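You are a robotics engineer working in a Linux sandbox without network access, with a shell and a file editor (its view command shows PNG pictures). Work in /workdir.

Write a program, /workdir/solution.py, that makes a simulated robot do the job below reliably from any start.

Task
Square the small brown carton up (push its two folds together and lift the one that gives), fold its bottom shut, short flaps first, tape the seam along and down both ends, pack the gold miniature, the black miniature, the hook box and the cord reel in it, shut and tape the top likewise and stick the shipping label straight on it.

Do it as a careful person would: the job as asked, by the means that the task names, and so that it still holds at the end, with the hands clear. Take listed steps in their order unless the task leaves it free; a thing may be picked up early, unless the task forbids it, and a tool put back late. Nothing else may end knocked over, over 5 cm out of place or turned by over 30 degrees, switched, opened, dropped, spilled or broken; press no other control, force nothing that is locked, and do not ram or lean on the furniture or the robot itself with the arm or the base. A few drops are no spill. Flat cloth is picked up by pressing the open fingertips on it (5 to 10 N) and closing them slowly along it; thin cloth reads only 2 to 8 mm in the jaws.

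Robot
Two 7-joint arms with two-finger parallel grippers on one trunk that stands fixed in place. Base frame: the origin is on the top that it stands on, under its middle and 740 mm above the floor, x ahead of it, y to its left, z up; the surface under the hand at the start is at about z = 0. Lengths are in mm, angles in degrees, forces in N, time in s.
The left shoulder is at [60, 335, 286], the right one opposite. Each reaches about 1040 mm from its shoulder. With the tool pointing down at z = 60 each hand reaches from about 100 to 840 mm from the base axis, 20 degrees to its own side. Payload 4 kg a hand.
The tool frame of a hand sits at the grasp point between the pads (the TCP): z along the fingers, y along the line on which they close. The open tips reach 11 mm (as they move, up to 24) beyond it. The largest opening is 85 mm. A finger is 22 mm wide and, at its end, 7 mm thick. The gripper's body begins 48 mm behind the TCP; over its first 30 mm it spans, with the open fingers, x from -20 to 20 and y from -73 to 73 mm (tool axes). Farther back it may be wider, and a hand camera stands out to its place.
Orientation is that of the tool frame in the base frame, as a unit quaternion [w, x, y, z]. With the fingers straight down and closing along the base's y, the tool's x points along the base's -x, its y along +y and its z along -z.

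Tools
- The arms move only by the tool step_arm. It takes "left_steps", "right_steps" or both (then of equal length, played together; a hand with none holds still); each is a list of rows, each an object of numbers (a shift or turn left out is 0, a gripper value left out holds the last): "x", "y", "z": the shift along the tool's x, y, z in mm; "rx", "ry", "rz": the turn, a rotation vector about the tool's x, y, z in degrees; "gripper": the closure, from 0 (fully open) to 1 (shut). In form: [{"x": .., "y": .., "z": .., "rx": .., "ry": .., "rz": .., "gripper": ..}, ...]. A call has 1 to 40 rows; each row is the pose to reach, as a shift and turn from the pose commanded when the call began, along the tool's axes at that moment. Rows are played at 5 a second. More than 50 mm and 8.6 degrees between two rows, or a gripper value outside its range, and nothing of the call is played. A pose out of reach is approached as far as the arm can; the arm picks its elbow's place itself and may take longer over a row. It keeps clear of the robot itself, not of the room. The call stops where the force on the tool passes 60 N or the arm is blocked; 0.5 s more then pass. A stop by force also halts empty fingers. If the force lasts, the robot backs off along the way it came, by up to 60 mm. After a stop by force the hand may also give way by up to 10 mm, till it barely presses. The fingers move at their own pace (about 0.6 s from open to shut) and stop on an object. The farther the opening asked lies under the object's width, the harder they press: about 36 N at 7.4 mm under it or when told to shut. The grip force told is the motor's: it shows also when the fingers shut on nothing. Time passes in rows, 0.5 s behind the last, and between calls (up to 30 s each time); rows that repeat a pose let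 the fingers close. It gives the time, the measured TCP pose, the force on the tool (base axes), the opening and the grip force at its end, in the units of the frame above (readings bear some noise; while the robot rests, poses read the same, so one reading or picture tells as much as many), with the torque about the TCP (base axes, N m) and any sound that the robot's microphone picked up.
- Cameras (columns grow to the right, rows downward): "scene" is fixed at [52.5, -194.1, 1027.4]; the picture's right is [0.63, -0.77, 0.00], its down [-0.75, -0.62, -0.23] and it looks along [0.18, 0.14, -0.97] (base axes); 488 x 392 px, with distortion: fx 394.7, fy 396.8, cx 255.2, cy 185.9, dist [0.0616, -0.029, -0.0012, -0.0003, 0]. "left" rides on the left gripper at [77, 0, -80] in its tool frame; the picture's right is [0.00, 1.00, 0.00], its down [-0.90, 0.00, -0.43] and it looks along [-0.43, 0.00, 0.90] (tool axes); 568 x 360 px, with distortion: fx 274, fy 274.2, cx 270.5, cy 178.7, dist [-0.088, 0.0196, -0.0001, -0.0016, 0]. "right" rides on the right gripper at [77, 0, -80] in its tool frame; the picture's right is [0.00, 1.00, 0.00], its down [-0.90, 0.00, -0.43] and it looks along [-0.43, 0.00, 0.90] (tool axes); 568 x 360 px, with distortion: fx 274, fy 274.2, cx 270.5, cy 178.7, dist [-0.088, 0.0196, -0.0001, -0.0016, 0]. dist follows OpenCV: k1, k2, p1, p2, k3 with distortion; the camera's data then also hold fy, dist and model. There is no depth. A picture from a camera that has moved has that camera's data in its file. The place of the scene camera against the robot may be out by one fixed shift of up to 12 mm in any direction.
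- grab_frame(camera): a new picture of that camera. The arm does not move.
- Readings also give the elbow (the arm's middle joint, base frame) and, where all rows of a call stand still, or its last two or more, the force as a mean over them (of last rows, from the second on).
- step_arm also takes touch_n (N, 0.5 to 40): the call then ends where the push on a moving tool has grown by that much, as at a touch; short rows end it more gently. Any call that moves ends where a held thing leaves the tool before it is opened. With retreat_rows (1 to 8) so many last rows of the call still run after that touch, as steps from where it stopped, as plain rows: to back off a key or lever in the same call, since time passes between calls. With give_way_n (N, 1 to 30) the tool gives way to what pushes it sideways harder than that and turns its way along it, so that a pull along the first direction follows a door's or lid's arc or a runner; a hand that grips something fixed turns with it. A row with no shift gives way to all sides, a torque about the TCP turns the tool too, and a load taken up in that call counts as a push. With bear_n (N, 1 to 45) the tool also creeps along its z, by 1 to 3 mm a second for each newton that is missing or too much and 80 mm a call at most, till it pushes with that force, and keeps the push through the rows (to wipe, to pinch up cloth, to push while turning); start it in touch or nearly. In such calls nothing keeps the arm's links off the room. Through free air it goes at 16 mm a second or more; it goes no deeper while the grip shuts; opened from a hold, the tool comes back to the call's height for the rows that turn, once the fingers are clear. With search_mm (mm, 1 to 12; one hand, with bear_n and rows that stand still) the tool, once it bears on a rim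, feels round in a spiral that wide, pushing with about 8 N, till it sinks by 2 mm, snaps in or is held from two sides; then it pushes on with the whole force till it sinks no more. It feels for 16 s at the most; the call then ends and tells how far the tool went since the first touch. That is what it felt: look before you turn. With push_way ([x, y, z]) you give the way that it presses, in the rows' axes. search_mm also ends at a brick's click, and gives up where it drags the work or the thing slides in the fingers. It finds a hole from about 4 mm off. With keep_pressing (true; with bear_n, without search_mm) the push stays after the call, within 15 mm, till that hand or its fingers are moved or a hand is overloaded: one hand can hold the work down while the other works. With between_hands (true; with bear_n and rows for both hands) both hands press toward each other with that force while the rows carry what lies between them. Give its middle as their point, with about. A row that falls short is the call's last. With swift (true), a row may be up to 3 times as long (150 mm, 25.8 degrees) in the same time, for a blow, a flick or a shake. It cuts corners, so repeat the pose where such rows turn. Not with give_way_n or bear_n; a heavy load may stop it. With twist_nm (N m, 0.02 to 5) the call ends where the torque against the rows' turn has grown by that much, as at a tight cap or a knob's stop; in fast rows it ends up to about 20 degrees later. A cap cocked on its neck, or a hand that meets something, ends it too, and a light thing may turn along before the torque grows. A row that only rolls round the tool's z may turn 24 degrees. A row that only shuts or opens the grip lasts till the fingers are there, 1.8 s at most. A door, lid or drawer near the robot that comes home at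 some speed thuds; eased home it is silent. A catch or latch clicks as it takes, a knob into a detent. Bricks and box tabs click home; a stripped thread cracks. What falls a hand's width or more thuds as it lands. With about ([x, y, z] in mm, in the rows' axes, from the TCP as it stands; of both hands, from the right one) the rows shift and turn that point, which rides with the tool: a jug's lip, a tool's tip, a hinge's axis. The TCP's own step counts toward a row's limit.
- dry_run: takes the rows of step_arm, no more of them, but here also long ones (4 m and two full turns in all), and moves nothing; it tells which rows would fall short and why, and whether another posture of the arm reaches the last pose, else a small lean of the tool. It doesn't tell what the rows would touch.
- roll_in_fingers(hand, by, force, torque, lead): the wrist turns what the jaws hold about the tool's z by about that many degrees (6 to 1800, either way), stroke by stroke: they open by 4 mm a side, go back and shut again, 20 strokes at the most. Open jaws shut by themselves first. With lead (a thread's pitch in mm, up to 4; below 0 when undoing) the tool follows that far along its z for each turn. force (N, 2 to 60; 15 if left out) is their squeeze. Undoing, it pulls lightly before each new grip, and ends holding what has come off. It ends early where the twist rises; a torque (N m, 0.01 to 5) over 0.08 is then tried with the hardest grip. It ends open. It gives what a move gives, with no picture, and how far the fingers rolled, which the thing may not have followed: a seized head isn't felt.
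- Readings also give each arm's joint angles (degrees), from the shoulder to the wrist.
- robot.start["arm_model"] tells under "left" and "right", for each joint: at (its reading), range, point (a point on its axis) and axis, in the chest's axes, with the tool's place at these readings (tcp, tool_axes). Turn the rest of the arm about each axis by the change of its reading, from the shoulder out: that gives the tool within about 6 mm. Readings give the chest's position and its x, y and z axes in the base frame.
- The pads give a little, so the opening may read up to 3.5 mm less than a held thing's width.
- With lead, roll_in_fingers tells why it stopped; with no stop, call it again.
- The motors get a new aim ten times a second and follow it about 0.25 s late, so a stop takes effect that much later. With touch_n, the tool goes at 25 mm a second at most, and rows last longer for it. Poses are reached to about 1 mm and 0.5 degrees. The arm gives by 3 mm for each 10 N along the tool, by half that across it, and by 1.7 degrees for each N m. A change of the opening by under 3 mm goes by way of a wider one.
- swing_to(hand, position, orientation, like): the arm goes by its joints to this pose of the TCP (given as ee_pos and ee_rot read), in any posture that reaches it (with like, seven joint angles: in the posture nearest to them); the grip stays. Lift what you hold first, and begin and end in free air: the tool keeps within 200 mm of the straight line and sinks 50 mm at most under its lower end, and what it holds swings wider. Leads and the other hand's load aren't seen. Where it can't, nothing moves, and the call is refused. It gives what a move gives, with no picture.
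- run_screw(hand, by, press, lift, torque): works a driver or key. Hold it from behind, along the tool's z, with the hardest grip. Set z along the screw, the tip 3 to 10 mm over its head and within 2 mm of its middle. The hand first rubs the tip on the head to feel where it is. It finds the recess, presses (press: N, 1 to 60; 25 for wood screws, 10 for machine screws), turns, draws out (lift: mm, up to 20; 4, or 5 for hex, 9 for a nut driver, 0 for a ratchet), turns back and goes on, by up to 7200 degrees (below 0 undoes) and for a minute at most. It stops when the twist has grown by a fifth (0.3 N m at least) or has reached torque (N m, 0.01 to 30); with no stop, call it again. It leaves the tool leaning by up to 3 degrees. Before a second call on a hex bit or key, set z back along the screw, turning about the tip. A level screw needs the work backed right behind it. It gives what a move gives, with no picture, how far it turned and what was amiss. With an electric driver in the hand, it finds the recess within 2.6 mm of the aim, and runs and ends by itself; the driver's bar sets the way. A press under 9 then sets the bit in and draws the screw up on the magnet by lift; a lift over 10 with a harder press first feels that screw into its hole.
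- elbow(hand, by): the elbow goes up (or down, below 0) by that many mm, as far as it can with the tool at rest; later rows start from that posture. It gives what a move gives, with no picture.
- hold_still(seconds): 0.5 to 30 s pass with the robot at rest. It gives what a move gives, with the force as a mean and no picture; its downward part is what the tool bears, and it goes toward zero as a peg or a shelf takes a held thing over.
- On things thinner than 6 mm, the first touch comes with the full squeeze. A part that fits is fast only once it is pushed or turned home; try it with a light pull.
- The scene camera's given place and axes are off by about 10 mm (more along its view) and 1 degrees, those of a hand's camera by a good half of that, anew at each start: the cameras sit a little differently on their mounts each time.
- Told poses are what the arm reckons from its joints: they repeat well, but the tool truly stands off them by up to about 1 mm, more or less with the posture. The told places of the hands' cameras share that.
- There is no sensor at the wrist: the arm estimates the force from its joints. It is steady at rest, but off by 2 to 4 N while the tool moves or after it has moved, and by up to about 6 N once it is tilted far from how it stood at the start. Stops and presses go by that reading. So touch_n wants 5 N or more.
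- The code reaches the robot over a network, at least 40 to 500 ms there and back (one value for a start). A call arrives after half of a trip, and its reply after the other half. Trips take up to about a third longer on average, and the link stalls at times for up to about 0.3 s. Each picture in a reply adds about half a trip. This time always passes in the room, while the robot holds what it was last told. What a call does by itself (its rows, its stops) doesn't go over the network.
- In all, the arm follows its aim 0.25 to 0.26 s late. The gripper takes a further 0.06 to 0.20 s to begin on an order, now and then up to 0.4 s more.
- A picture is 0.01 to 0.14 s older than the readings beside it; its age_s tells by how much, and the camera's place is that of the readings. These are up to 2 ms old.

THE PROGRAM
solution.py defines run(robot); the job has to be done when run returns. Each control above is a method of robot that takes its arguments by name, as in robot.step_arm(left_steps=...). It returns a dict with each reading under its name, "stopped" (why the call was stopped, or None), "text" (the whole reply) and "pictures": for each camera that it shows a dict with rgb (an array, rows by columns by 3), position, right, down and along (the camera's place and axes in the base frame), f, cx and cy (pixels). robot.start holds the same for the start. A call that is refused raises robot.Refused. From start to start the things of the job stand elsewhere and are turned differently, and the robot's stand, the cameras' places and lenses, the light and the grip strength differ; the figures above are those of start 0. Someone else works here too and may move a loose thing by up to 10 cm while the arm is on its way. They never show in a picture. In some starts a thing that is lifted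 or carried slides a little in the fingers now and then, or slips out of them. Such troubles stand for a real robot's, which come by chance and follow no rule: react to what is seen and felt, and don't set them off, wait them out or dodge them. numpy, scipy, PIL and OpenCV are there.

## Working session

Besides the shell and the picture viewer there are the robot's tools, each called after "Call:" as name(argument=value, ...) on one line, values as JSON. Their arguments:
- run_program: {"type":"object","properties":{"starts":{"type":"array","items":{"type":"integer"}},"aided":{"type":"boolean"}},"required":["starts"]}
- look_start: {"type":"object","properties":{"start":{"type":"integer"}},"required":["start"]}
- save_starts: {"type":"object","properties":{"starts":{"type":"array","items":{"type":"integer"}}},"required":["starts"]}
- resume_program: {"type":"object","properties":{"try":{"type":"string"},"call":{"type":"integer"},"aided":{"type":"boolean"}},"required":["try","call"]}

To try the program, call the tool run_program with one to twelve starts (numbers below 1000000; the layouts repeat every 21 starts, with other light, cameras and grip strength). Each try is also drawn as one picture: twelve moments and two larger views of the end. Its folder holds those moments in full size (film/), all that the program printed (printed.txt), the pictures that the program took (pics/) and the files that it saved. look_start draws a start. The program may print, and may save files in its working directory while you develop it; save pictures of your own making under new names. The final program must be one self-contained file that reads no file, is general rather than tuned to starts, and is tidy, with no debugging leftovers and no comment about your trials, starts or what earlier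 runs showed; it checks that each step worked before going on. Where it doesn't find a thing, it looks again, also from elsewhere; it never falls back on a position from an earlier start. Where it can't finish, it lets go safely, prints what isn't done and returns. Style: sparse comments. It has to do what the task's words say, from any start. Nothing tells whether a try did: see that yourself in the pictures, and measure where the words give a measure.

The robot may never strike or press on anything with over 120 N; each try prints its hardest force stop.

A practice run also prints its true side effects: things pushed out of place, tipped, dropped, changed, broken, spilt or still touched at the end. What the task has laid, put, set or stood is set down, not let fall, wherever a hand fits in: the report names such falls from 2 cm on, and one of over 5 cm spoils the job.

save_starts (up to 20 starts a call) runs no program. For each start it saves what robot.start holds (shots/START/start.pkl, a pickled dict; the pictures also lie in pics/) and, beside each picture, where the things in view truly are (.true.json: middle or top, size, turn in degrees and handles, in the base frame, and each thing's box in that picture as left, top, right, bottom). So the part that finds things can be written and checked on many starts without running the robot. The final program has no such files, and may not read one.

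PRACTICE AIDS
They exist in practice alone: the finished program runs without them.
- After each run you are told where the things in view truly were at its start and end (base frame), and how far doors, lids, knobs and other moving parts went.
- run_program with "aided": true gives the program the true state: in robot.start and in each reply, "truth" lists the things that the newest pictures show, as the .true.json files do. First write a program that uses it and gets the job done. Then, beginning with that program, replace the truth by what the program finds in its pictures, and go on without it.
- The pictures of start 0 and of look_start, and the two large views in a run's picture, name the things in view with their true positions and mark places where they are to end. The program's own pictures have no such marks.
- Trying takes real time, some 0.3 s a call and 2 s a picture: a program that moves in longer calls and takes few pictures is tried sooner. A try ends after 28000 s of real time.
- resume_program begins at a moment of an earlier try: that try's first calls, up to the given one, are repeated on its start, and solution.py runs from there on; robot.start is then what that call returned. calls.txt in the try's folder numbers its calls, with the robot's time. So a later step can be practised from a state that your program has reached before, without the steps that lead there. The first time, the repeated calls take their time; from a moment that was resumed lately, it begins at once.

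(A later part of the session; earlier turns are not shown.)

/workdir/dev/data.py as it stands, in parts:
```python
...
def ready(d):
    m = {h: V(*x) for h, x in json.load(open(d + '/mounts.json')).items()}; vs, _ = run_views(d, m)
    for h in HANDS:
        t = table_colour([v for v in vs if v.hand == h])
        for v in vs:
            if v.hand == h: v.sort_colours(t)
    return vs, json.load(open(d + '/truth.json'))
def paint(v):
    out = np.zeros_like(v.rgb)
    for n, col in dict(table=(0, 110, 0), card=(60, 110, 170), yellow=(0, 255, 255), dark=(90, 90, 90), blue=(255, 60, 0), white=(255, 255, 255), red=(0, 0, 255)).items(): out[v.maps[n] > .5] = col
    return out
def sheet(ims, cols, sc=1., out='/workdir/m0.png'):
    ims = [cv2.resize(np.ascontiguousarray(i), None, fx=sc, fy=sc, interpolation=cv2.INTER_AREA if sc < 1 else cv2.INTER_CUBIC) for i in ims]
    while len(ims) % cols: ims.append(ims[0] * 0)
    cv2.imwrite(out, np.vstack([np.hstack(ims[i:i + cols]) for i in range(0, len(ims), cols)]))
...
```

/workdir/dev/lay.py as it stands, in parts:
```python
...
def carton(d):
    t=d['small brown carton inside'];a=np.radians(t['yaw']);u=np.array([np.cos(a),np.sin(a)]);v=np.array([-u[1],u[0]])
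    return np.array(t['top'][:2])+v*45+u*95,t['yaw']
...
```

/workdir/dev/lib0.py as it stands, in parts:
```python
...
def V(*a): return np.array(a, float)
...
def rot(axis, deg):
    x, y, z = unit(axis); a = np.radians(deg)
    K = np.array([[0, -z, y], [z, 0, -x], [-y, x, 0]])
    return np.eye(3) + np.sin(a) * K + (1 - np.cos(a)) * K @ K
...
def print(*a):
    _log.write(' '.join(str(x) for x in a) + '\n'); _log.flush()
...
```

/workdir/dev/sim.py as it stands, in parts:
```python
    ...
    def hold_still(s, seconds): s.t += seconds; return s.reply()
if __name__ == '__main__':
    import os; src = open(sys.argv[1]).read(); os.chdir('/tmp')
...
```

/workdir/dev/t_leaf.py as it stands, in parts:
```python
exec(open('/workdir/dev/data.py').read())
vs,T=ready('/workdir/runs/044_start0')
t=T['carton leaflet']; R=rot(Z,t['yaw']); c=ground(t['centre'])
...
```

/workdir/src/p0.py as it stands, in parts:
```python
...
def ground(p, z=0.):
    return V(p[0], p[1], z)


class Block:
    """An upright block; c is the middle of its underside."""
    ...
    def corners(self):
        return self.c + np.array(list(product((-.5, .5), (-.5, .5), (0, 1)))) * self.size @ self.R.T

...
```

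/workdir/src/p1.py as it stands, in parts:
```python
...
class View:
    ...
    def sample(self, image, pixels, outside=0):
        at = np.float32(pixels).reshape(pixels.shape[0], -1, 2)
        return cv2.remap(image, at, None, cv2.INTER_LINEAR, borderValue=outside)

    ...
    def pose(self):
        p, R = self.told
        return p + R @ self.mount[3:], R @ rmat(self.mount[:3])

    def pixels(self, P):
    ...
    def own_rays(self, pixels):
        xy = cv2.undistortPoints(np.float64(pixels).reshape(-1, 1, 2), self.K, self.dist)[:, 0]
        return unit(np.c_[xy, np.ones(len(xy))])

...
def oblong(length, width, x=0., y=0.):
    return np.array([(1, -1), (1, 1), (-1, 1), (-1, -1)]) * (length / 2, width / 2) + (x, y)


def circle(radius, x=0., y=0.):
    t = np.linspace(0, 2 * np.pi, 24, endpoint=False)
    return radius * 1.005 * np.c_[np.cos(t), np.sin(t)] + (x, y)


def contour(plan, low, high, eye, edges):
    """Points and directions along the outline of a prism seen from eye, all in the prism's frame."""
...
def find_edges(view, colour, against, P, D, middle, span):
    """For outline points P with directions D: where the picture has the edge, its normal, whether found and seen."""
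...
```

View /workdir/m1.png

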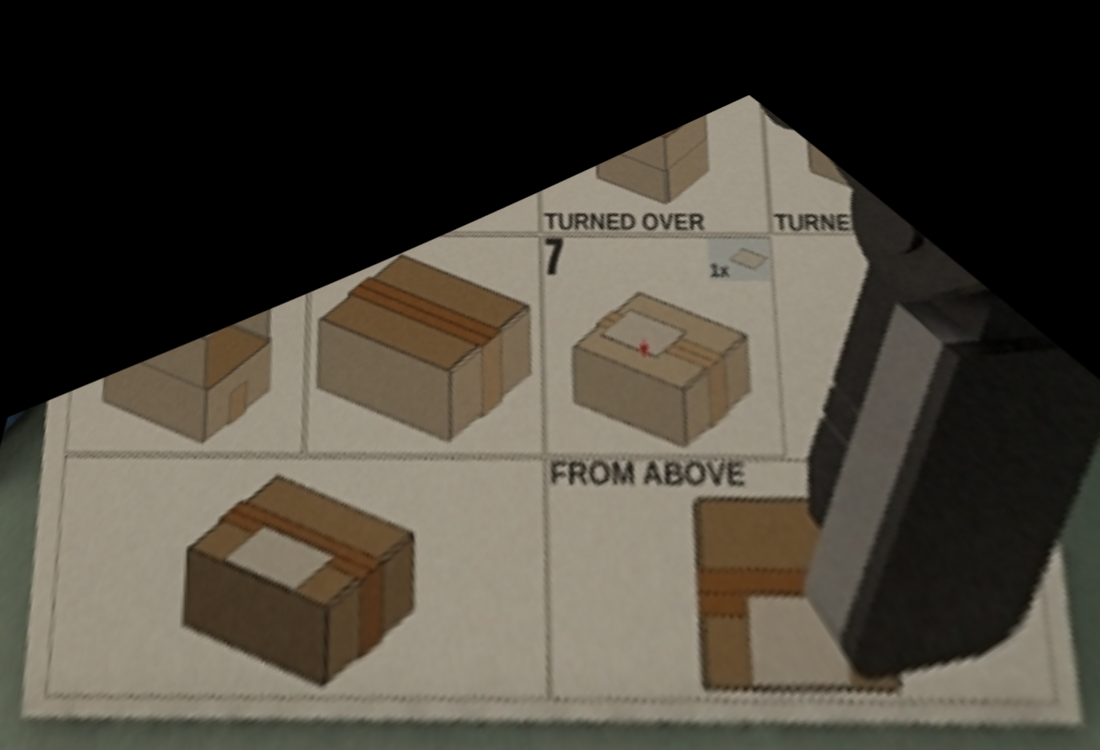

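View /workdir/m0.png

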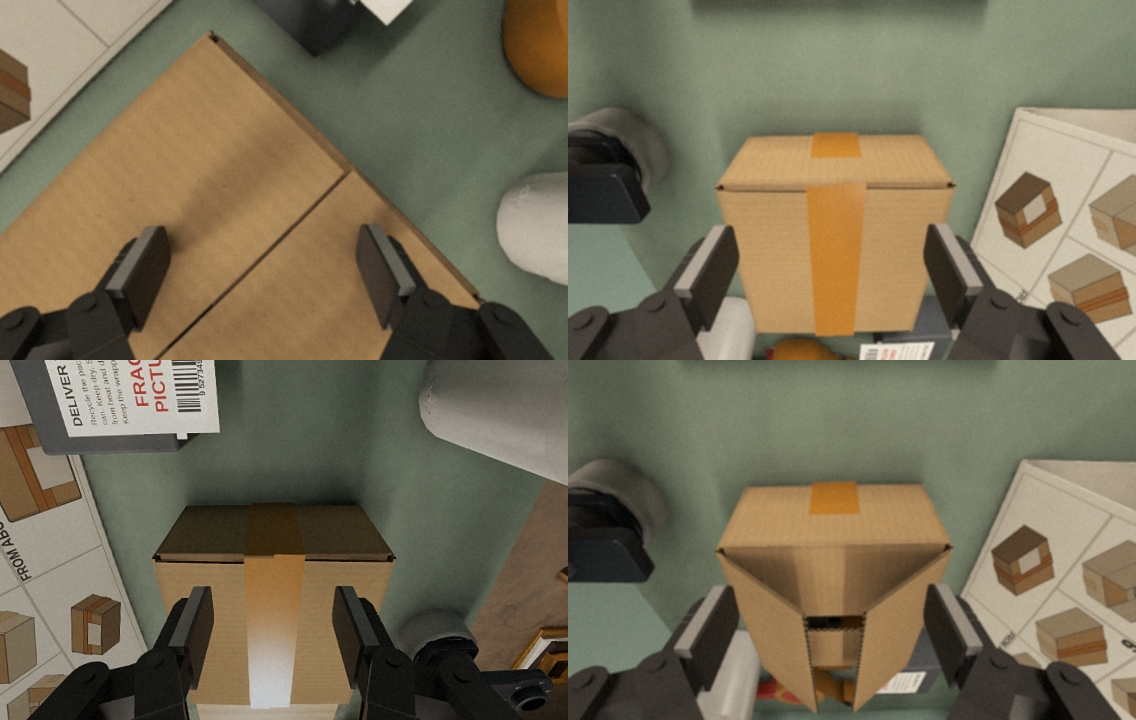

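```bash
cd /workdir && for r in 019 020 021 022 023 024 025 026; do echo "#### $r"; grep -E '^ +T |^==' runs/${r}_start8/log.txt | cut -c1-150 | awk 'NR%2==0 || /==/' | tail -14; done 2>/dev/null | tail -90
```

```text
#### 019
== drag
   T bW=178 in [190.0, -51.0, 99.0] -117.0 lW=2
== square
   T bW=96 in [185.0, -59.0, 127.0] -117.0 lW=84
== overbend
   T bW=51 in [157.0, -116.0, 32.0] 63.0 lW=129
   T bW=85 body [261.0, -6.0, 113.0] yaw 63.0 tilt 95 lW=95
== grasp
   T bW=83 body [259.0, -8.0, 113.0] yaw 63.0 tilt 97 lW=97
   T bW=84 body [261.0, -8.0, 113.0] yaw 63.0 tilt 96 lW=96
== turn
   T bW=96 body [250.0, -16.0, 160.0] yaw 160.0 tilt 89 in [216.0, -106.0, 206.0] 160.0 lW=84
   T bW=96 body [249.0, -16.0, 147.0] yaw 160.0 tilt 89 in [217.0, -107.0, 193.0] 160.0 lW=84 rW=84
#### 020
== grasp
   T bW=89 body [266.0, -15.0, 114.0] yaw 63.0 tilt 91 lW=91 rW=91
   T bW=90 body [267.0, -15.0, 114.0] yaw 63.0 tilt 91 lW=90 rW=90
== turn
   T bW=91 body [267.0, -16.0, 159.0] yaw 154.0 tilt 90 in [224.0, -103.0, 203.0] 154.0 lW=89 rW=89
   T bW=91 body [267.0, -16.0, 146.0] yaw 154.0 tilt 90 in [225.0, -103.0, 191.0] 154.0 lW=89 rW=89
== yaw
   T bW=91 body [267.0, -17.0, 147.0] yaw 154.0 tilt 90 in [225.0, -105.0, 191.0] 154.0 lW=89 rW=89
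   T bW=92 body [268.0, -16.0, 146.0] yaw 153.0 tilt 90 in [225.0, -103.0, 191.0] 153.0 lW=88 rW=88
   T bW=92 body [337.0, -100.0, 147.0] yaw 91.0 tilt 90 in [240.0, -101.0, 191.0] 91.0 lW=88 rW=88
== shorts
   T bW=94 body [337.0, -109.0, 146.0] yaw 89.0 tilt 90 in [240.0, -107.0, 191.0] 89.0 lB=45 rB=46
   T bW=92 body [337.0, -107.0, 147.0] yaw 88.0 tilt 90 in [240.0, -104.0, 191.0] 88.0 lB=52 rB=51
   T bW=92 body [337.0, -106.0, 147.0] yaw 88.0 tilt 90 in [241.0, -103.0, 191.0] 88.0 lB=72 lW=88 rB=72 rW=88
#### 021
== longs
   T bB=7 body [341.0, -105.0, 147.0] yaw 87.0 tilt 90 fB=7 in [244.0, -100.0, 191.0] 87.0 lB=72 rB=72
   T bB=7 body [350.0, -105.0, 147.0] yaw 90.0 tilt 90 fB=6 in [253.0, -105.0, 191.0] 90.0 lB=72 rB=72
   T bT=-6 body [417.0, -95.0, 146.0] yaw 89.0 tilt 90 fB=5 fT=6 in [320.0, -93.0, 191.0] 89.0 lB=72 rB=73
#### 022
== shorts
   T bW=92 in [240.0, -102.0, 191.0] 89.0 lB=95 lW=88
   T bW=94 fB=-5 in [239.0, -84.0, 191.0] 87.0 lB=68 lW=86
   T bW=92 in [240.0, -80.0, 191.0] 86.0 lB=87 lW=88
== longs
   T bT=3 bW=92 fB=8 in [237.0, -79.0, 191.0] 86.0 lB=89 lW=88
   T bT=13 bW=88 fB=8 fT=-8 in [203.0, -63.0, 189.0] 75.0 lB=87 lW=92
   T bT=2 bW=91 fB=2 fT=-2 in [201.0, -58.0, 191.0] 73.0 lB=51 lW=89
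   T bT=2 bW=91 fB=2 fT=-2 in [201.0, -58.0, 191.0] 73.0 lB=51 lW=89
   T bW=93 in [227.0, -11.0, 191.0] 81.0 lB=57 lW=87
   T bW=93 body [323.0, -26.0, 146.0] yaw 81.0 tilt 90 lB=57 lW=87 rB=49
== fetch
   T bW=91 body [235.0, 30.0, 171.0] yaw 114.0 tilt 98 in [141.0, -11.0, 202.0] 114.0 lB=50 lW=89 rB=48
#### 023
== shorts
   T bW=92 body [337.0, -108.0, 146.0] yaw 87.0 tilt 90 in [240.0, -103.0, 191.0] 87.0 lB=94 lW=88 rB=92 rW=88
   T bW=94 body [344.0, -86.0, 146.0] yaw 91.0 tilt 90 fB=-4 in [247.0, -88.0, 191.0] 91.0 lB=65 lW=86 rB=47 rW=86
   T bW=92 body [345.0, -86.0, 146.0] yaw 89.0 tilt 90 in [248.0, -85.0, 191.0] 89.0 lB=93 lW=88 rB=92 rW=88
== longs
   T bT=6 bW=91 body [334.0, -86.0, 147.0] yaw 88.0 tilt 90 fB=14 in [237.0, -83.0, 191.0] 88.0 lB=93 lW=89 rB=92 rW=89
   T bT=5 bW=91 body [335.0, -86.0, 146.0] yaw 88.0 tilt 90 fB=87 in [238.0, -83.0, 191.0] 88.0 lB=93 lW=89 rB=92 rW=89
   T bW=91 body [335.0, -86.0, 146.0] yaw 88.0 tilt 90 fB=90 in [238.0, -83.0, 191.0] 88.0 lB=90 lW=89 rB=90 rW=89
   T bB=44 bW=91 body [337.0, -86.0, 146.0] yaw 88.0 tilt 90 fB=90 fT=2 in [241.0, -83.0, 191.0] 88.0 lB=90 lW=89 rB=90 rW=89
   T bB=90 bW=91 body [335.0, -86.0, 146.0] yaw 88.0 tilt 90 fB=90 in [239.0, -83.0, 191.0] 88.0 lB=90 lW=89 rB=90 rW=89
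   T bB=90 bW=91 body [336.0, -86.0, 146.0] yaw 88.0 tilt 90 fB=90 in [239.0, -83.0, 191.0] 88.0 lB=90 lW=89 rB=90 rW=89
#### 024
== fetch
   T bB=90 bW=91 body [336.0, -86.0, 146.0] yaw 88.0 tilt 90 fB=90 in [239.0, -83.0, 191.0] 88.0 lB=90 lW=89 rB=90 rW=89
#### 025
   T bB=90 body [335.0, -86.0, 146.0] yaw 88.0 tilt 90 fB=90 in [238.0, -83.0, 191.0] 88.0 lB=90 lW=89 rB=90
#### 026
```

```bash
cd /workdir && sed 's/  */ /g; s/\[ /[/g; s/ \]/]/g' runs/041_start8/log.txt | cut -c1-150 | sed 's/ q \[.*//' | head -64; sed -n '/^def job/,$p' runs/041_start8/solution.py;  sed -n '/^def job/,$p' runs/033_start8/solution.py
```

```text
== fetch
 580.9 swing r p [250.6 -450.2 330.1] d [0. 0. 0.] F [0.5 -0.3 0.5] w 0.0
 589.3 swing r p [80.1 -502. 189.7] d [0. 0. 0.] F [0.4 -0.4 0.5] w 0.0
 591.5 move r p [78.9 -502.4 28.5] d [-0.8 0.1 -0.5] F [0.2 0.8 0.1] w 55.1
 593.5 move r p [79.1 -502.2 28.5] d [-0.6 0.3 -0.5] F [0.2 0. 0.2] w 22.6
 595.4 move r p [79.3 -502.6 188.5] d [-0.4 -0.1 -0.5] F [1.7 -0.5 -3.1] w 22.6
 604.5 swing r p [249.7 -449.9 330.1] d [0. 0. 0.] F [0.6 -0.6 -3.8] w 22.6
== tape
 607.8 move r p [335.1 20.3 398.4] d [0.1 0.3 -1.6] F [-0.2 -0.3 -3.6] w 22.6
 610.2 swing r p [246.7 69.2 331.3] d [0. 0. 0.] F [-1.6 0. -3.6] w 22.6
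 611.8 move l p [245.2 -152. 118.4] d [0.6 0.7 2.6] F [-2.6 0.4 12.8] w 85.5
 611.8 move r p [246.4 45.1 249.4] d [-0.1 0.4 0.1] F [-2.2 0.8 -3.6] w 22.6
 give [0. -0.9 -0.1] tq [0.7 -4.1 0.4]
 613.4 move r p [246.6 38.5 249.] d [0.2 0.8 -0.3] F [-2.6 1. -3.7] w 22.6
 give [0.2 -1.7 0.3] tq [-1. -3.6 -0.4]
 614.7 move r p [246.4 32.3 249.1] d [0.1 0.6 -0.2] F [-1.4 0.2 -4.3] w 22.6
 give [0.3 -1.4 0.2] tq [0.2 -0.7 -0.4]
 616.1 move r p [246.2 27.9 249.4] d [-0. 1.2 0.1] F [-2.3 3.1 -4.1] w 22.6
 give [0.8 -4.7 -0.] tq [3.2 -0.3 -0.9]
 617.5 move r p [246.6 24.8 249.4] d [0.4 2.1 0.1] F [-1.8 3.4 -4.4] w 22.6
 give [0.1 -7. -0.] tq [7.9 0.2 -1.2]
 618.6 move r p [246.3 22.7 250.1] d [0.2 3. 0.8] F [-2. 5.2 -3.5] w 22.6
 give [0.7 -9.1 -0.7] tq [8.6 -0.8 -0.7]
 621.0 move r p [246.5 23.5 296.8] d [0.4 1.8 0.5] F [-2. 3.9 -4.6] w 22.6
 give [-0.3 -6.1 -0.4] tq [7.3 -2.2 -0.4]
 625.2 move r p [245.7 -22. 312.3] d [0.3 1. 4.1] F [-2.4 0.8 6.3] w 22.6
 T bT=90 bW=91 body [147.0, -100.0, 52.0] yaw 89.0 tilt 90 fT=90 lT=90 lW=89 rT=90
 626.7 move l p [144.6 -162.2 186.8] d [0. 0.5 -3.] F [-0.8 -2.5 3.7] w 85.1
 T bT=90 bW=91 body [147.0, -100.0, 52.0] yaw 89.0 tilt 90 fT=90 lT=90 lW=89 rT=90
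 629.2 move l p [160.8 107. 225.1] d [-3.8 -20.3 -4.7] F [0.5 -1.4 2.] w 85.1
 T bT=90 bW=91 body [147.0, -100.0, 52.0] yaw 89.0 tilt 90 fT=90 lT=90 lW=89 rT=90
 637.8 move r p [240.8 -322.2 262.] d [0.7 -0. -0.] F [-2. 0.5 3.6] w 22.6
 638.6 move r p [240.9 -321.9 262.2] d [0.8 0.3 0.2] F [-2.3 0.2 4.2] w 22.6
 T bT=90 bW=91 body [147.0, -100.0, 52.0] yaw 89.0 tilt 90 fT=90 lT=90 lW=89 rT=90
 643.8 swing l p [189.5 -44.1 221.] d [0. 0. 0.] F [-0.8 -0.4 2.5] w 85.1
 645.6 move l p [188.5 -44.4 140.6] d [-0.5 -0.3 -0.5] F [-1.8 -1.2 1.5] w 0.0
 647.5 move l p [188.4 -44.5 129.7] d [-0.6 -0.4 6.6] F [-2.7 2.6 16.6] w 0.0
 653.9 move r p [239.2 -396.5 199.6] d [0.4 -0.7 -0.1] F [-2.1 -5.2 0.] w 22.6
 655.9 move r p [239.3 -397.6 187.7] d [0.4 -5.8 3.] F [-1.4 -19. 8.1] w 21.8
 658.1 move r p [238.6 -393.4 150.4] d [-0.3 -1.6 -0.3] F [-3. -8.6 -0.8] w 21.8
 T bT=90 bW=91 body [148.0, -99.0, 52.0] yaw 89.0 tilt 90 fT=90 lT=90 lW=89 rT=90
 660.4 move r p [240.4 -321.4 222.1] d [0.3 -0.2 -0.7] F [-0.4 -4.8 -2.7] w 21.8
 661.8 move r p [240.5 -299.6 234.6] d [-0. -1. -0.2] F [-2.4 -6. -2.2] w 21.8
 664.5 move r p [239.2 -397. 265.] d [0.4 0.6 -0.5] F [-1.2 -0.9 -3.8] w 22.6
 666.7 move l p [218.3 56.2 243.6] d [-0.7 0.3 0.5] F [-1. 0.3 2.5] w 85.1
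== stow
 670.5 swing r p [249.4 -450.2 330.4] d [0. 0. 0.] F [-0.7 0.3 -4.2] w 21.8
 679.0 swing r p [79.7 -502.4 189.3] d [0. 0. 0.] F [1.1 -0.1 -2.2] w 21.8
 680.7 move r p [80. -502.8 48.4] d [0.3 -0.3 -0.6] F [-0.5 0.3 -3.] w 21.8
 682.5 move r p [79.9 -503. 29.3] d [0.2 -0.5 0.3] F [0. 0. -4.3] w 21.8
 684.3 move r p [80.1 -501.9 29.2] d [0.4 0.6 0.2] F [1.7 -0.3 0.4] w 55.9
 686.3 move r p [80. -502.4 189.] d [0.3 0.1 0.] F [0.4 0. -0.3] w 55.9
 695.0 swing r p [250.1 -449.6 330.1] d [0. 0. 0.] F [-1.5 0.2 0.6] w 55.9
 696.3 swing l p [243.8 45.5 207.3] d [0. 0. 0.] F [1.4 0. 1.9] w 85.1
 700.6 swing r p [379.9 -469.8 190.] d [0. 0. 0.] F [-1.4 0.1 1.] w 55.9
 707.9 swing l p [299.6 -150. 299.8] d [0. 0. 0.] F [-3. -1.6 0.9] w 85.1
0 58 -38 every row is in reach
0 50 -42 every row is in reach
0 45 -45 every row is in reach
-27 58 -38 every row is in reach
-27 50 -42 every row is in reach
-27 45 -45 every row is in reach
def job(robot, b):
    setq(b, [83,30,7,117,53,15,-83], [10,29,2,90,-6,99,-97])
    c = V(244, -100.5, 0); tube(b, c + 50 * Z, X, Z, (98, 114, 50))
    fetch(b)
    tape(b, c, rot(Z, -1) @ -Y, 105)
    stow(b)
    b.swing('left', *lookat(c + V(0, 230, 280), c + V(0, 110, 80), Y - Z)); b.snap('left')
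    b.swing('right', V(380, -470, 190), frame(V(-.15, .3, -.9), V(.3, -1, 0))); b.snap('right')
    b.swing('left', V(300, -150, 300), pinch(V(0, 0, 0), 0, 58)[1])
    if SIM: return
    p0, R0 = b.cmd['left']
    for dx in (0, -27):
      for p, h in ((58, -38), (50, -42), (45, -45)):
        rows = []
        for P in (V(290 + dx, -290, 170), V(280 + dx, -330, 110), V(280 + dx, -346, 75), V(292 + dx, -346, 80), V(292 + dx, -346, 200)):
            p1, R1 = pinch(P, 0, p, h); rows.append(dict(zip(('x', 'y', 'z', 'rx', 'ry', 'rz'), map(float, np.r_[R0.T @ (p1 - p0), rvec(R0.T @ R1)]))))
        print(dx, p, h, robot.dry_run(left_steps=rows)['text'][:300].replace('\n', ' | '))
def job(robot, b):
    c = V(239, -83, 0); t = rot(Z, -1.5) @ -Y
    g = lambda a, z, be: ghand(*gunpose(c + t * a + (199 + z) * Z, t, be))
    b.cmd['right'] = g(120, -55, 45)
    b.cmd['left'] = b.cmd['left'][0] - 7.6 * Z, b.cmd['left'][1]
    b.move(right=g(120, -55, 52), w=3, hold=1)
    b.move(right=g(121, -55, 60), w=3, hold=1)
    b.move(right=g(121, -59, 60), v=2, hold=1)
    b.move(right=g(150, -59, 60), v=5, hold=1)
    b.move(right=g(190, -55, 15), v=8, hold=1)
    p, R = b.cmd['left']; b.move(left=[(p + 40 * Z, R, 0), (p + V(30, 150, 120), R)])
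    b.swing('left', *lookat(c + V(0, -200, 400), c + V(0, -120, 170), -Y - Z))
    b.snap('left')
```

```bash
cd /workdir/dev && cat > t_mast.py <<'E'
exec(open('/workdir/dev/data.py').read())
ims=[]
def crop(v,P,centre,r=70,sc=2.7):
    u=v.pixels(V(*centre)); M=np.float32([[sc,0,-(u[0]-r)*sc],[0,sc,-(u[1]-r)*sc]])
    im=cv2.warpAffine((255*(v.rgb[...,::-1]/255.)**.55).astype(np.uint8),M,(int(2*r*sc),)*2,flags=cv2.INTER_CUBIC)
    for q in v.pixels(np.asarray(P,float)).reshape(-1,2): cv2.circle(im,tuple(np.int32((M@np.r_[q,1])*16).tolist()),24,(255,0,255),-1,cv2.LINE_AA,4)
    cv2.putText(im,v.name,(3,14),0,.5,(0,255,255)); return im
if __name__=='__main__':
  for d in ('0','14'):
    vs,T=ready('/workdir/runs/044_start'+d)
    P=np.vstack([Block((25,0,90),0,(110,50,22)).corners(), np.c_[circle(50),np.full(24,12)]])
    for v in vs:
        if v.name[:3] in ('006','008','027') or v.name[:3]=='007': ims.append(crop(v,P,(20,0,70)))
  sheet(ims,3)
E
python3 t_mast.py; ls /workdir/runs/044_start14/pics/*.png
```

```text
/workdir/runs/044_start14/pics/000_left.png
/workdir/runs/044_start14/pics/000_right.png
/workdir/runs/044_start14/pics/000_scene.png
/workdir/runs/044_start14/pics/002_left.png
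/workdir/runs/044_start14/pics/003_right.png
/workdir/runs/044_start14/pics/006_left.png
/workdir/runs/044_start14/pics/008_left.png
/workdir/runs/044_start14/pics/012_left.png
/workdir/runs/044_start14/pics/015_left.png
/workdir/runs/044_start14/pics/023_right.png
/workdir/runs/044_start14/pics/027_right.png
/workdir/runs/044_start14/pics/032_right.png
/workdir/runs/044_start14/pics/036_right.png
```

View /workdir/m0.png

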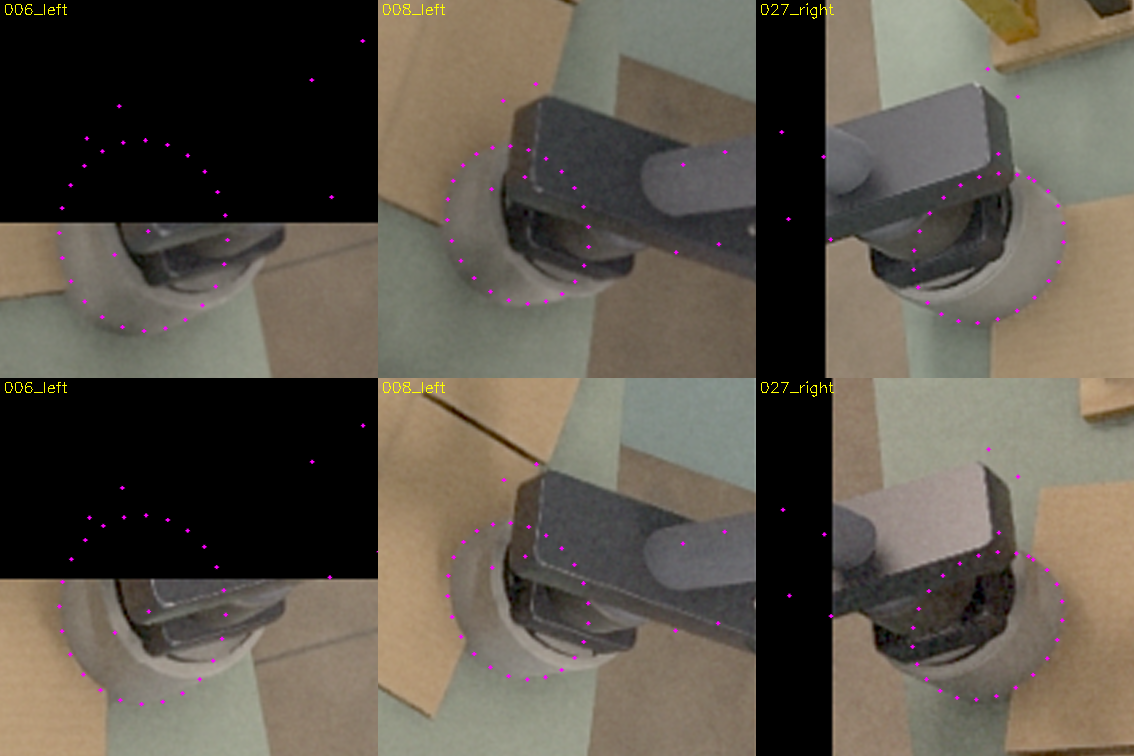

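```bash
cd /workdir/dev && cat > t_tri.py <<'E'
exec(open('/workdir/dev/data.py').read())
vs,T=ready('/workdir/runs/044_start14'); D={v.name:v for v in vs}
def tri(obs):
    A=0;B=0
    for v,u in obs:
        p,R=v.pose(); d=R@v.own_rays(np.array([u]))[0]; M=np.eye(3)-np.outer(d,d); A=A+M; B=B+M@p
    P=np.linalg.solve(A,B); return P,[np.round(np.linalg.norm(v.pixels(P)-u),1) for v,u in obs]
def px(n,u,off): v=D[n]; return v,(V(*u)-off)/2.7+v.pixels(V(20,0,70))-70
for a,b in (((548,470),(992,538)),((535,560),(980,462)),((517,482),(1013,555)),((510,562),(1003,483))):
    print(tri([px('008_left',a,(378,378)),px('027_right',b,(756,378))]))
# gun: rectified views in the true gun frame
ims=[]
for d in sorted(glob.glob('/workdir/runs/044*')):
    vs,T=ready(d); t=T['red tape gun']; R=rot(Z,t['yaw']); c=ground(t['centre']); print(t['centre'],t['yaw'])
    v=vs[-1]; u=np.arange(-165,165,.6); w=np.arange(75,-75,-.6)
    P=c+u[None,:,None]*R[:,0]+w[:,None,None]*R[:,1]+54*Z
    ims.append(v.sample(v.rgb,v.pixels(P))[...,::-1]); 
    ims.append(v.sample(paint(v),v.pixels(P)))
sheet(ims[:8],2)
E
python3 t_tri.py
```

```text
(array([ 73.6, -24.7, 110.3]), [np.float64(1.3), np.float64(1.3)])
(array([ 71.7,  23.2, 107.9]), [np.float64(0.5), np.float64(0.5)])
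(array([ 74.2, -24.4,  93. ]), [np.float64(0.2), np.float64(0.2)])
(array([73.2, 20.7, 93.1]), [np.float64(0.3), np.float64(0.3)])
[138.0, -496.0, 29.0] 6.0
[200.0, -533.0, 29.0] 1.0
[203.0, -459.0, 29.0] 2.0
[146.0, -528.0, 29.0] -5.0
[130.0, -481.0, 29.0] 5.0
[125.0, -512.0, 29.0] 0.0
```

View /workdir/m0.png

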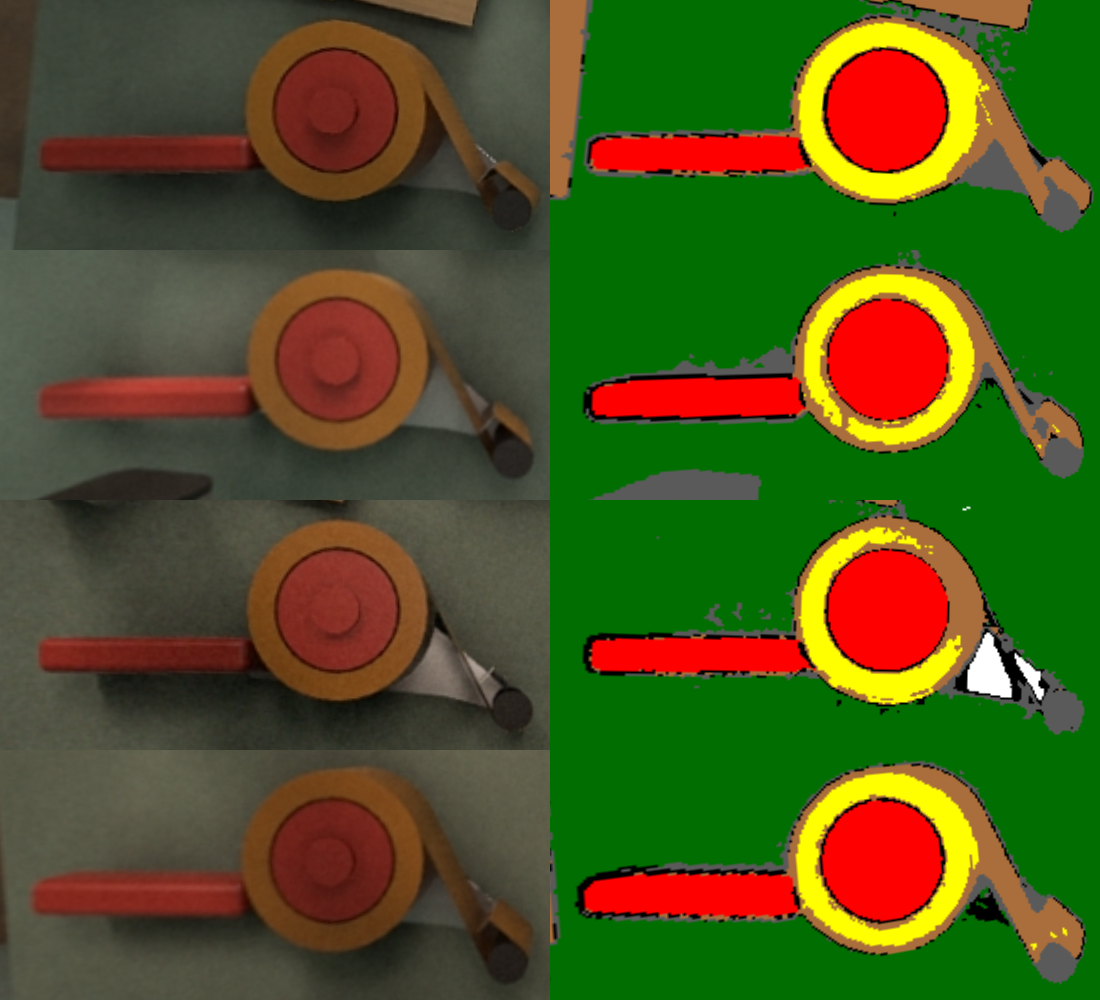

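```bash
cd /workdir/dev && cat > t_free.py <<'E'
exec(open('/workdir/dev/data.py').read())
def free(views, model, x, c, yaw, spans=(6,4,3), edges=('top','foot','side')):
    x=V(*x); R=rot(Z,yaw); c=ground(c)
    for span in spans:
        F=[]; tot=0; base=model(x); D=[model(x+np.eye(len(x))[i]*1e-4) for i in range(len(x))]
        for v in views:
            for k,(plan,lo,hi,col,ag) in enumerate(base):
                eye=R.T@(v.pose()[0]-c); P,Dd=contour(plan,lo,hi,eye,edges)
                if not len(P): continue
                try: J=np.stack([(contour(*d[k][:3],eye,edges)[0]-P)/1e-4 for d in D],-1)
                except ValueError: continue
                at,n,ok,seen=find_edges(v,col,ag,c+P@R.T,Dd@R.T,c+R@V(*plan.mean(0),(lo+hi)/2),span); tot+=seen.sum()
                F.append((v,P[ok],J[ok],at[ok],n[ok]))
        f=lambda d: np.concatenate([((v.pixels(c+(P+J@d)@R.T)-at)*n).sum(1) for v,P,J,at,n in F])
        d=least_squares(lambda d:np.r_[f(d),.1*d],0*x,loss='cauchy',f_scale=span/5).x; x=x+d
    return x,round((np.abs(f(d))<1.2).sum()/tot,2),round(np.median(np.abs(f(d))),2)
def turned(P,a): return P@rot(Z,a)[:2,:2].T
if __name__=='__main__':
  for d in sorted(glob.glob('/workdir/runs/044*')):
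    vs,T=ready(d); L=[v for v in vs if v.hand=='left'][2:]; R=[v for v in vs if v.hand=='right'][2:]; print(d[-7:])
    c,y=carton(T)
    print('  flat',*free(R+L,lambda x:[(turned(oblong(x[0]+.37,x[1]+.37,x[2],x[3]),x[4]),0,x[5],'card','table')],(410,291,0,0,0,9),c,y))
    t=T['red tape gun']
    print('  hub',*free(R,lambda x:[(circle(x[0],x[1],x[2]),x[3],x[3],'red',None)],(37,36,9,54),t['centre'],t['yaw']), 'handle',*free(R,lambda x:[(turned(oblong(x[0],x[1],x[2],x[3]),x[4]),29-x[5]/2,29+x[5]/2,'red',None)],(135,22,-82,-17,0,31),t['centre'],t['yaw']))
    t=T['label feeder']
    print('  feeder',*free(R,lambda x:[(turned(oblong(x[0]+.37,x[1]+.37,x[2],x[3]),x[4]),0,x[5],'dark',None)],(120,118,0,0,0,75),t['centre'],t['yaw']))
    t=T['shipping label']
    print('  label',*free(R,lambda x:[(turned(oblong(x[0]+.37,x[1]+.37,x[2],x[3]),x[4]),x[5],x[5],'white',None)],(91,114,0,0,0,75),t['centre'],t['yaw']))
    t=T['order board']
    print('  board',*free(L,lambda x:[(turned(oblong(x[0]+.37,x[1]+.37,x[2],x[3]),x[4]),0,11,'card','table')],(130,270,0,0,0),t['centre'],t['yaw']), [np.round(rot(Z,-t['yaw'])@(ground(T[n]['centre'])-ground(t['centre'])))[:2] for n in ('gold miniature','black miniature','cord reel','hook box')])
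E
python3 t_free.py
```

```text
_start0
  flat [404.8 293.5   0.5  -0.9  -0.1  11.8] 0.6 0.56
  hub [37.3 35.6  9.  53.2] 1.0 0.24 handle [123.7  20.9 -90.8 -17.6   0.3  26.9] 0.88 0.18
  feeder [115.8 107.9  -0.1   3.9  -0.4  76. ] 0.6 0.19
  label [ 91.2 114.    0.3   0.2  -0.4  75.8] 0.98 0.1
  board [129.3 268.6   0.3   1.    0.1] 0.73 0.22 [array([ -1., 110.]), array([-1., 45.]), array([ -1., -24.]), array([  -0., -103.])]
start10
  flat [403.9 292.4   0.7  -1.5  -0.7  13.2] 0.62 0.45
  hub [37.7 37.   9.2 53. ] 0.94 0.15 handle [120.1  19.5 -89.6 -16.4   0.7  28.7] 0.93 0.14
  feeder [116.8 108.4   0.6   4.   -0.4  73.9] 0.59 0.26
  label [ 91.7 114.4   0.8   0.2  -0.4  75. ] 0.98 0.1
  board [129.4 268.8  -1.   -0.9  -0.2] 0.75 0.15 [array([  1., 110.]), array([ 0., 45.]), array([ -0., -24.]), array([  -0., -103.])]
start14
  flat [400.6 291.9   0.1   1.2   0.2  15.1] 0.62 0.66
  hub [36.9 37.3  9.3 52.7] 1.0 0.27 handle [125.2  20.6 -86.9 -16.8   0.1  26.9] 0.84 0.33
  feeder [117.2 108.2  -0.5   5.    0.4  74.8] 0.66 0.25
  label [ 91.3 114.2  -0.1   1.2   0.3  75.2] 0.97 0.15
  board [129.2 269.7   0.7  -1.2   0.4] 0.74 0.17 [array([  0., 110.]), array([ 0., 45.]), array([  0., -24.]), array([  -0., -102.])]
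_start3
  flat [402.5 291.1   1.8  -1.9  -0.3  16.3] 0.59 0.6
  hub [36.8 35.4 10.1 58.9] 0.98 0.25 handle [119.7  17.4 -92.3 -18.3  -0.8  37.6] 0.69 0.31
  feeder [114.5 107.9   0.9   2.1  -0.5  78.4] 0.64 0.23
  label [ 91.1 113.8   0.4  -1.4  -0.6  78.8] 0.98 0.13
  board [128.6 270.5   0.4   0.5   0.1] 0.71 0.19 [array([ -1., 110.]), array([ 0., 45.]), array([ -0., -24.]), array([   1., -103.])]
_start5
  flat [401.1 291.8   0.2  -0.8  -0.5  14.9] 0.66 0.54
  hub [37.  36.1 10.7 55.5] 0.99 0.35 handle [136.8  20.8 -85.3 -17.   -0.3  28.2] 0.79 0.34
  feeder [115.3 107.8  -1.7   3.4   0.   77.4] 0.52 0.23
  label [ 91.3 114.   -1.   -0.1   0.   77.2] 0.97 0.22
  board [129.7 271.2   1.   -0.1  -0.5] 0.7 0.17 [array([  1., 110.]), array([ 0., 45.]), array([ -0., -24.]), array([  -1., -103.])]
_start7
  flat [405.3 294.4   1.7  -1.1   0.5  11.1] 0.64 0.62
  hub [36.8 35.9  8.9 52.1] 1.0 0.31 handle [124.6  19.3 -90.1 -17.3   0.3  28.4] 0.87 0.16
  feeder [115.5 108.   -1.1   3.5   0.2  75.8] 0.57 0.18
  label [ 91.8 114.6   0.3   0.4   0.   74.8] 0.98 0.1
  board [128.7 268.4   0.9  -0.3  -0.4] 0.72 0.17 [array([  2., 110.]), array([ 1., 45.]), array([ -0., -24.]), array([  -1., -102.])]
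```

```bash
cd /workdir && for r in 035 036 037; do echo "### $r"; sed 's/  */ /g; s/\[ /[/g; s/ \]/]/g' runs/${r}_start8/log.txt | sed 's/ d \[[^]]*\]//; s/ q \[[^]]*\]//' | cut -c1-210 | grep -v '^ T' | tail -32; done; cat runs/036_start8/printed.txt | head -20; sed -n '/^def job/,$p' runs/038_start8/solution.py
```

```text
### 035
 374.0 move r p [143.7 219.4 83.1] F [-0.1 1.6 0.5] w 45.9 
 375.8 move r p [143.7 219.4 83.2] F [-0.5 0.4 -0.1] w 24.1 
13.6
 377.9 move r p [143. 218.3 297.9] F [0.7 0.5 -0.6] w 24.1 
 389.6 swing r p [290. -144.4 297.1] F [0.2 0.7 -0.8] w 24.1 
 392.0 move r p [289.6 -146. 91.7] F [0.5 0.5 -0.7] w 24.1 
 393.8 move r p [289.8 -146.1 79.8] F [-0.9 0.7 -0.9] w 24.1 
 395.3 move r p [289.8 -146.1 79.8] F [-1. 0.8 -0.1] w 31.4 
 397.5 move r p [279.8 -146.2 250.] F [-0.6 -0.1 -0.1] w 31.4 
[('gold miniature', [290.0, -145.0, 47.0], -90.0, 0)]
== black miniature
 409.2 swing r p [207.7 217.2 320.] F [1.3 -0.1 0.2] w 31.4 
 412.1 move r p [207.3 216.3 83.5] F [1. 1.4 0.1] w 46.2 
 413.9 move r p [206.9 216.4 83.4] F [0.9 1.1 0.6] w 24.1 
13.1
 415.9 move r p [208.3 216.7 297.] F [-1.1 0.5 -1.7] w 24.1 
 427.2 swing r p [250.7 -145. 296.9] F [1. 1.3 -1.3] w 24.1 
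 429.5 move r p [250.6 -145.5 92.3] F [0.4 0.8 -1.1] w 24.1 
 431.3 move r p [251.4 -145.5 79.6] F [0. -0.1 -1.6] w 24.1 
 432.7 move r p [251.3 -145.6 79.6] F [0.1 0.2 -0.3] w 31.4 
 435.0 move r p [260.4 -145.5 250.3] F [-0.7 0.1 0.3] w 31.4 
[('black miniature', [251.0, -146.0, 47.0], -90.0, 0)]
== hook box
 438.5 swing r p [299.9 -400.6 330.] F [-0.1 0.6 -1.1] w 31.4 
 441.4 swing l p [356.4 212.5 319.8] F [-0.7 0. 1.6] w 85.1 
 444.8 move l p [355.3 213.9 35.7] F [-0.2 -0.3 3.3] w 67.3 
 446.4 move l p [355.4 213.8 35.7] F [-0.6 -0.7 3.5] w 45.1 
13.1
 448.4 move l p [355.1 213.5 250.2] F [0. -1.9 -1.1] w 45.1 
 450.6 swing l p [324.5 38.8 252.] F [0.6 0.4 1.8] w 40.0 (left hand): the held thing left the tool; the commanded pose 
 453.4 move l p [283.5 -30.7 93.7] F [0.4 2.3 6.3] w 40.0 in row 10 (left hand): the force on the tool passed its limit 
ABORT
### 036
 424.0 move r p [221.9 -145.5 79.8] F [0.1 0.6 0.8] w 24.1 
 425.4 move r p [221.8 -145.8 78.8] F [0.3 1. 0.] w 31.1 
 427.6 move r p [231.6 -145.6 249.5] F [0. 0.9 0.2] w 31.1 
[('black miniature', [221.0, -145.0, 47.0], -90.0, 0)]
== hook box
 431.2 swing r p [299.9 -400. 330.2] F [-0.1 0.1 -1.2] w 31.1 
 434.1 swing l p [356. 212.8 319.4] F [0.9 1.8 1.2] w 0.0 
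 437.5 move l p [356.1 213. 35.8] F [0.4 -0.3 0.4] w 67.3 
 439.2 move l p [356. 213. 36.] F [0.1 -0.4 1.1] w 44.8 
23.1
 441.2 move l p [356.1 213.1 250.5] F [-0.5 0. -0.1] w 44.8 
 444.2 swing l p [242.1 -45.1 249.5] F [2.8 1.4 2.2] w 44.8 
 446.5 move l p [241.8 -44.1 44.2] F [-0.4 -0.3 2.5] w 44.8 
 448.3 move l p [242.1 -44.2 32.4] F [1. -0.3 2.2] w 44.8 
 449.7 move l p [242.1 -44.2 32.4] F [0.9 -0.4 2.] w 52.2 
 452.2 move l p [241.5 -44.5 250.5] F [-0.2 0.9 0.7] w 52.2 
[('hook box', [243.0, -44.0, 20.0], 90.0, 0)]
== cord reel
 457.2 swing l p [299.7 470.6 299.5] F [1.1 0.4 1.2] w 52.2 
 466.7 swing r p [276.9 215. 320.1] F [0.1 0.1 0.1] w 31.1 
 470.1 move r p [277.2 215.7 34.1] F [-0.4 0.7 0.1] w 74.7 
 471.8 move r p [277.2 215.8 34.4] F [-0.1 0.7 0.2] w 51.1 
22.8
 474.0 move r p [277.1 214.8 248.5] F [-0.8 0.9 0.2] w 51.1 
 476.8 swing r p [249.5 -21.7 252.5] F [-0.9 1. -1.] w 44.0 (right hand): the held thing left the tool; the commanded pose 
SLIP
 485.8 swing r p [300. -399.7 330.5] F [0.3 1.2 -1.1] w 44.0 
{'name': 'cord reel', 'centre': [276.0, 86.0, 19.0], 'size': [52.0, 52.0, 37.0], 'yaw': 80.0, 'tilt': 0, 'foot_top_z': [0.0, 37.0]}
== cord reel
 489.9 swing l p [275.8 85.5 319.7] F [0.8 1.7 0.3] w 52.2 
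 493.1 move l p [281.4 71.2 90.1] F [0.5 -2. 8.] w 74.0 in row 13 (left hand): the force on the tool passed its limit 
ABORT
### 037
== cord reel
 495.3 swing l p [276.3 86.1 320.3] F [0.7 1.1 0.9] w 52.2 
 498.7 move l p [275.8 88.1 22.6] F [-0.5 0.2 2.8] w 74.0 
 500.5 move l p [275.6 87.7 22.8] F [0.4 0.2 0.] w 44.0 
0.0
 502.6 move l p [275.5 86.5 248.2] F [0.9 -0.4 1.4] w 44.0 
 511.6 swing l p [241.8 -45.5 248.2] F [0.7 0. 1.2] w 44.0 
SLIP
 516.4 swing l p [300.1 470.3 299.7] F [0.3 0.9 -0.3] w 44.0 
{'name': 'cord reel', 'centre': [301.0, -400.0, 326.0], 'size': [52.0, 52.0, 37.0], 'yaw': 180.0, 'tilt': 0, 'foot_top_z': [307.0, 345.0]}
== cord reel
refused it found no way there; nothing moved
ABORT
def job(robot, b):
    setq(b, [0,-10,0,115,0,73,-90], [-9,-8,2,115,0,73,11])
    c = V(242.3, -100, 0); R = frame(-Z, -Y); q = c + V(0, 55, 34 + reach(52) + 3)
    if b.last['right_grip_width'] > 46:
        b.swing('right', V(*q[:2], 300), R)
        b.move(right=(q + 12 * Z, R), v=25)
        b.move(right=(q - 1.5 * Z, R), v=4, hold=2)
        b.move(right=(None, None, 1 - 60 / 85), hold=2)
        b.move(right=(V(*q[:2], 300), R), v=25)
    b.swing('right', V(270, -280, 330), frame(-Z, -Y))
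    b.swing('left', *lookat(V(300, -100, 450), V(250, -100, 0), X)); b.snap('left')
    b.swing('left', V(270, 100, 330), frame(-Z, Y))
    b.move(left=(None, None, 1), right=(None, None, 1), hold=2)
    tube(b, c + 50 * Z, X, Z, (98, 114, 50))
    fold(b, c, 104)
```

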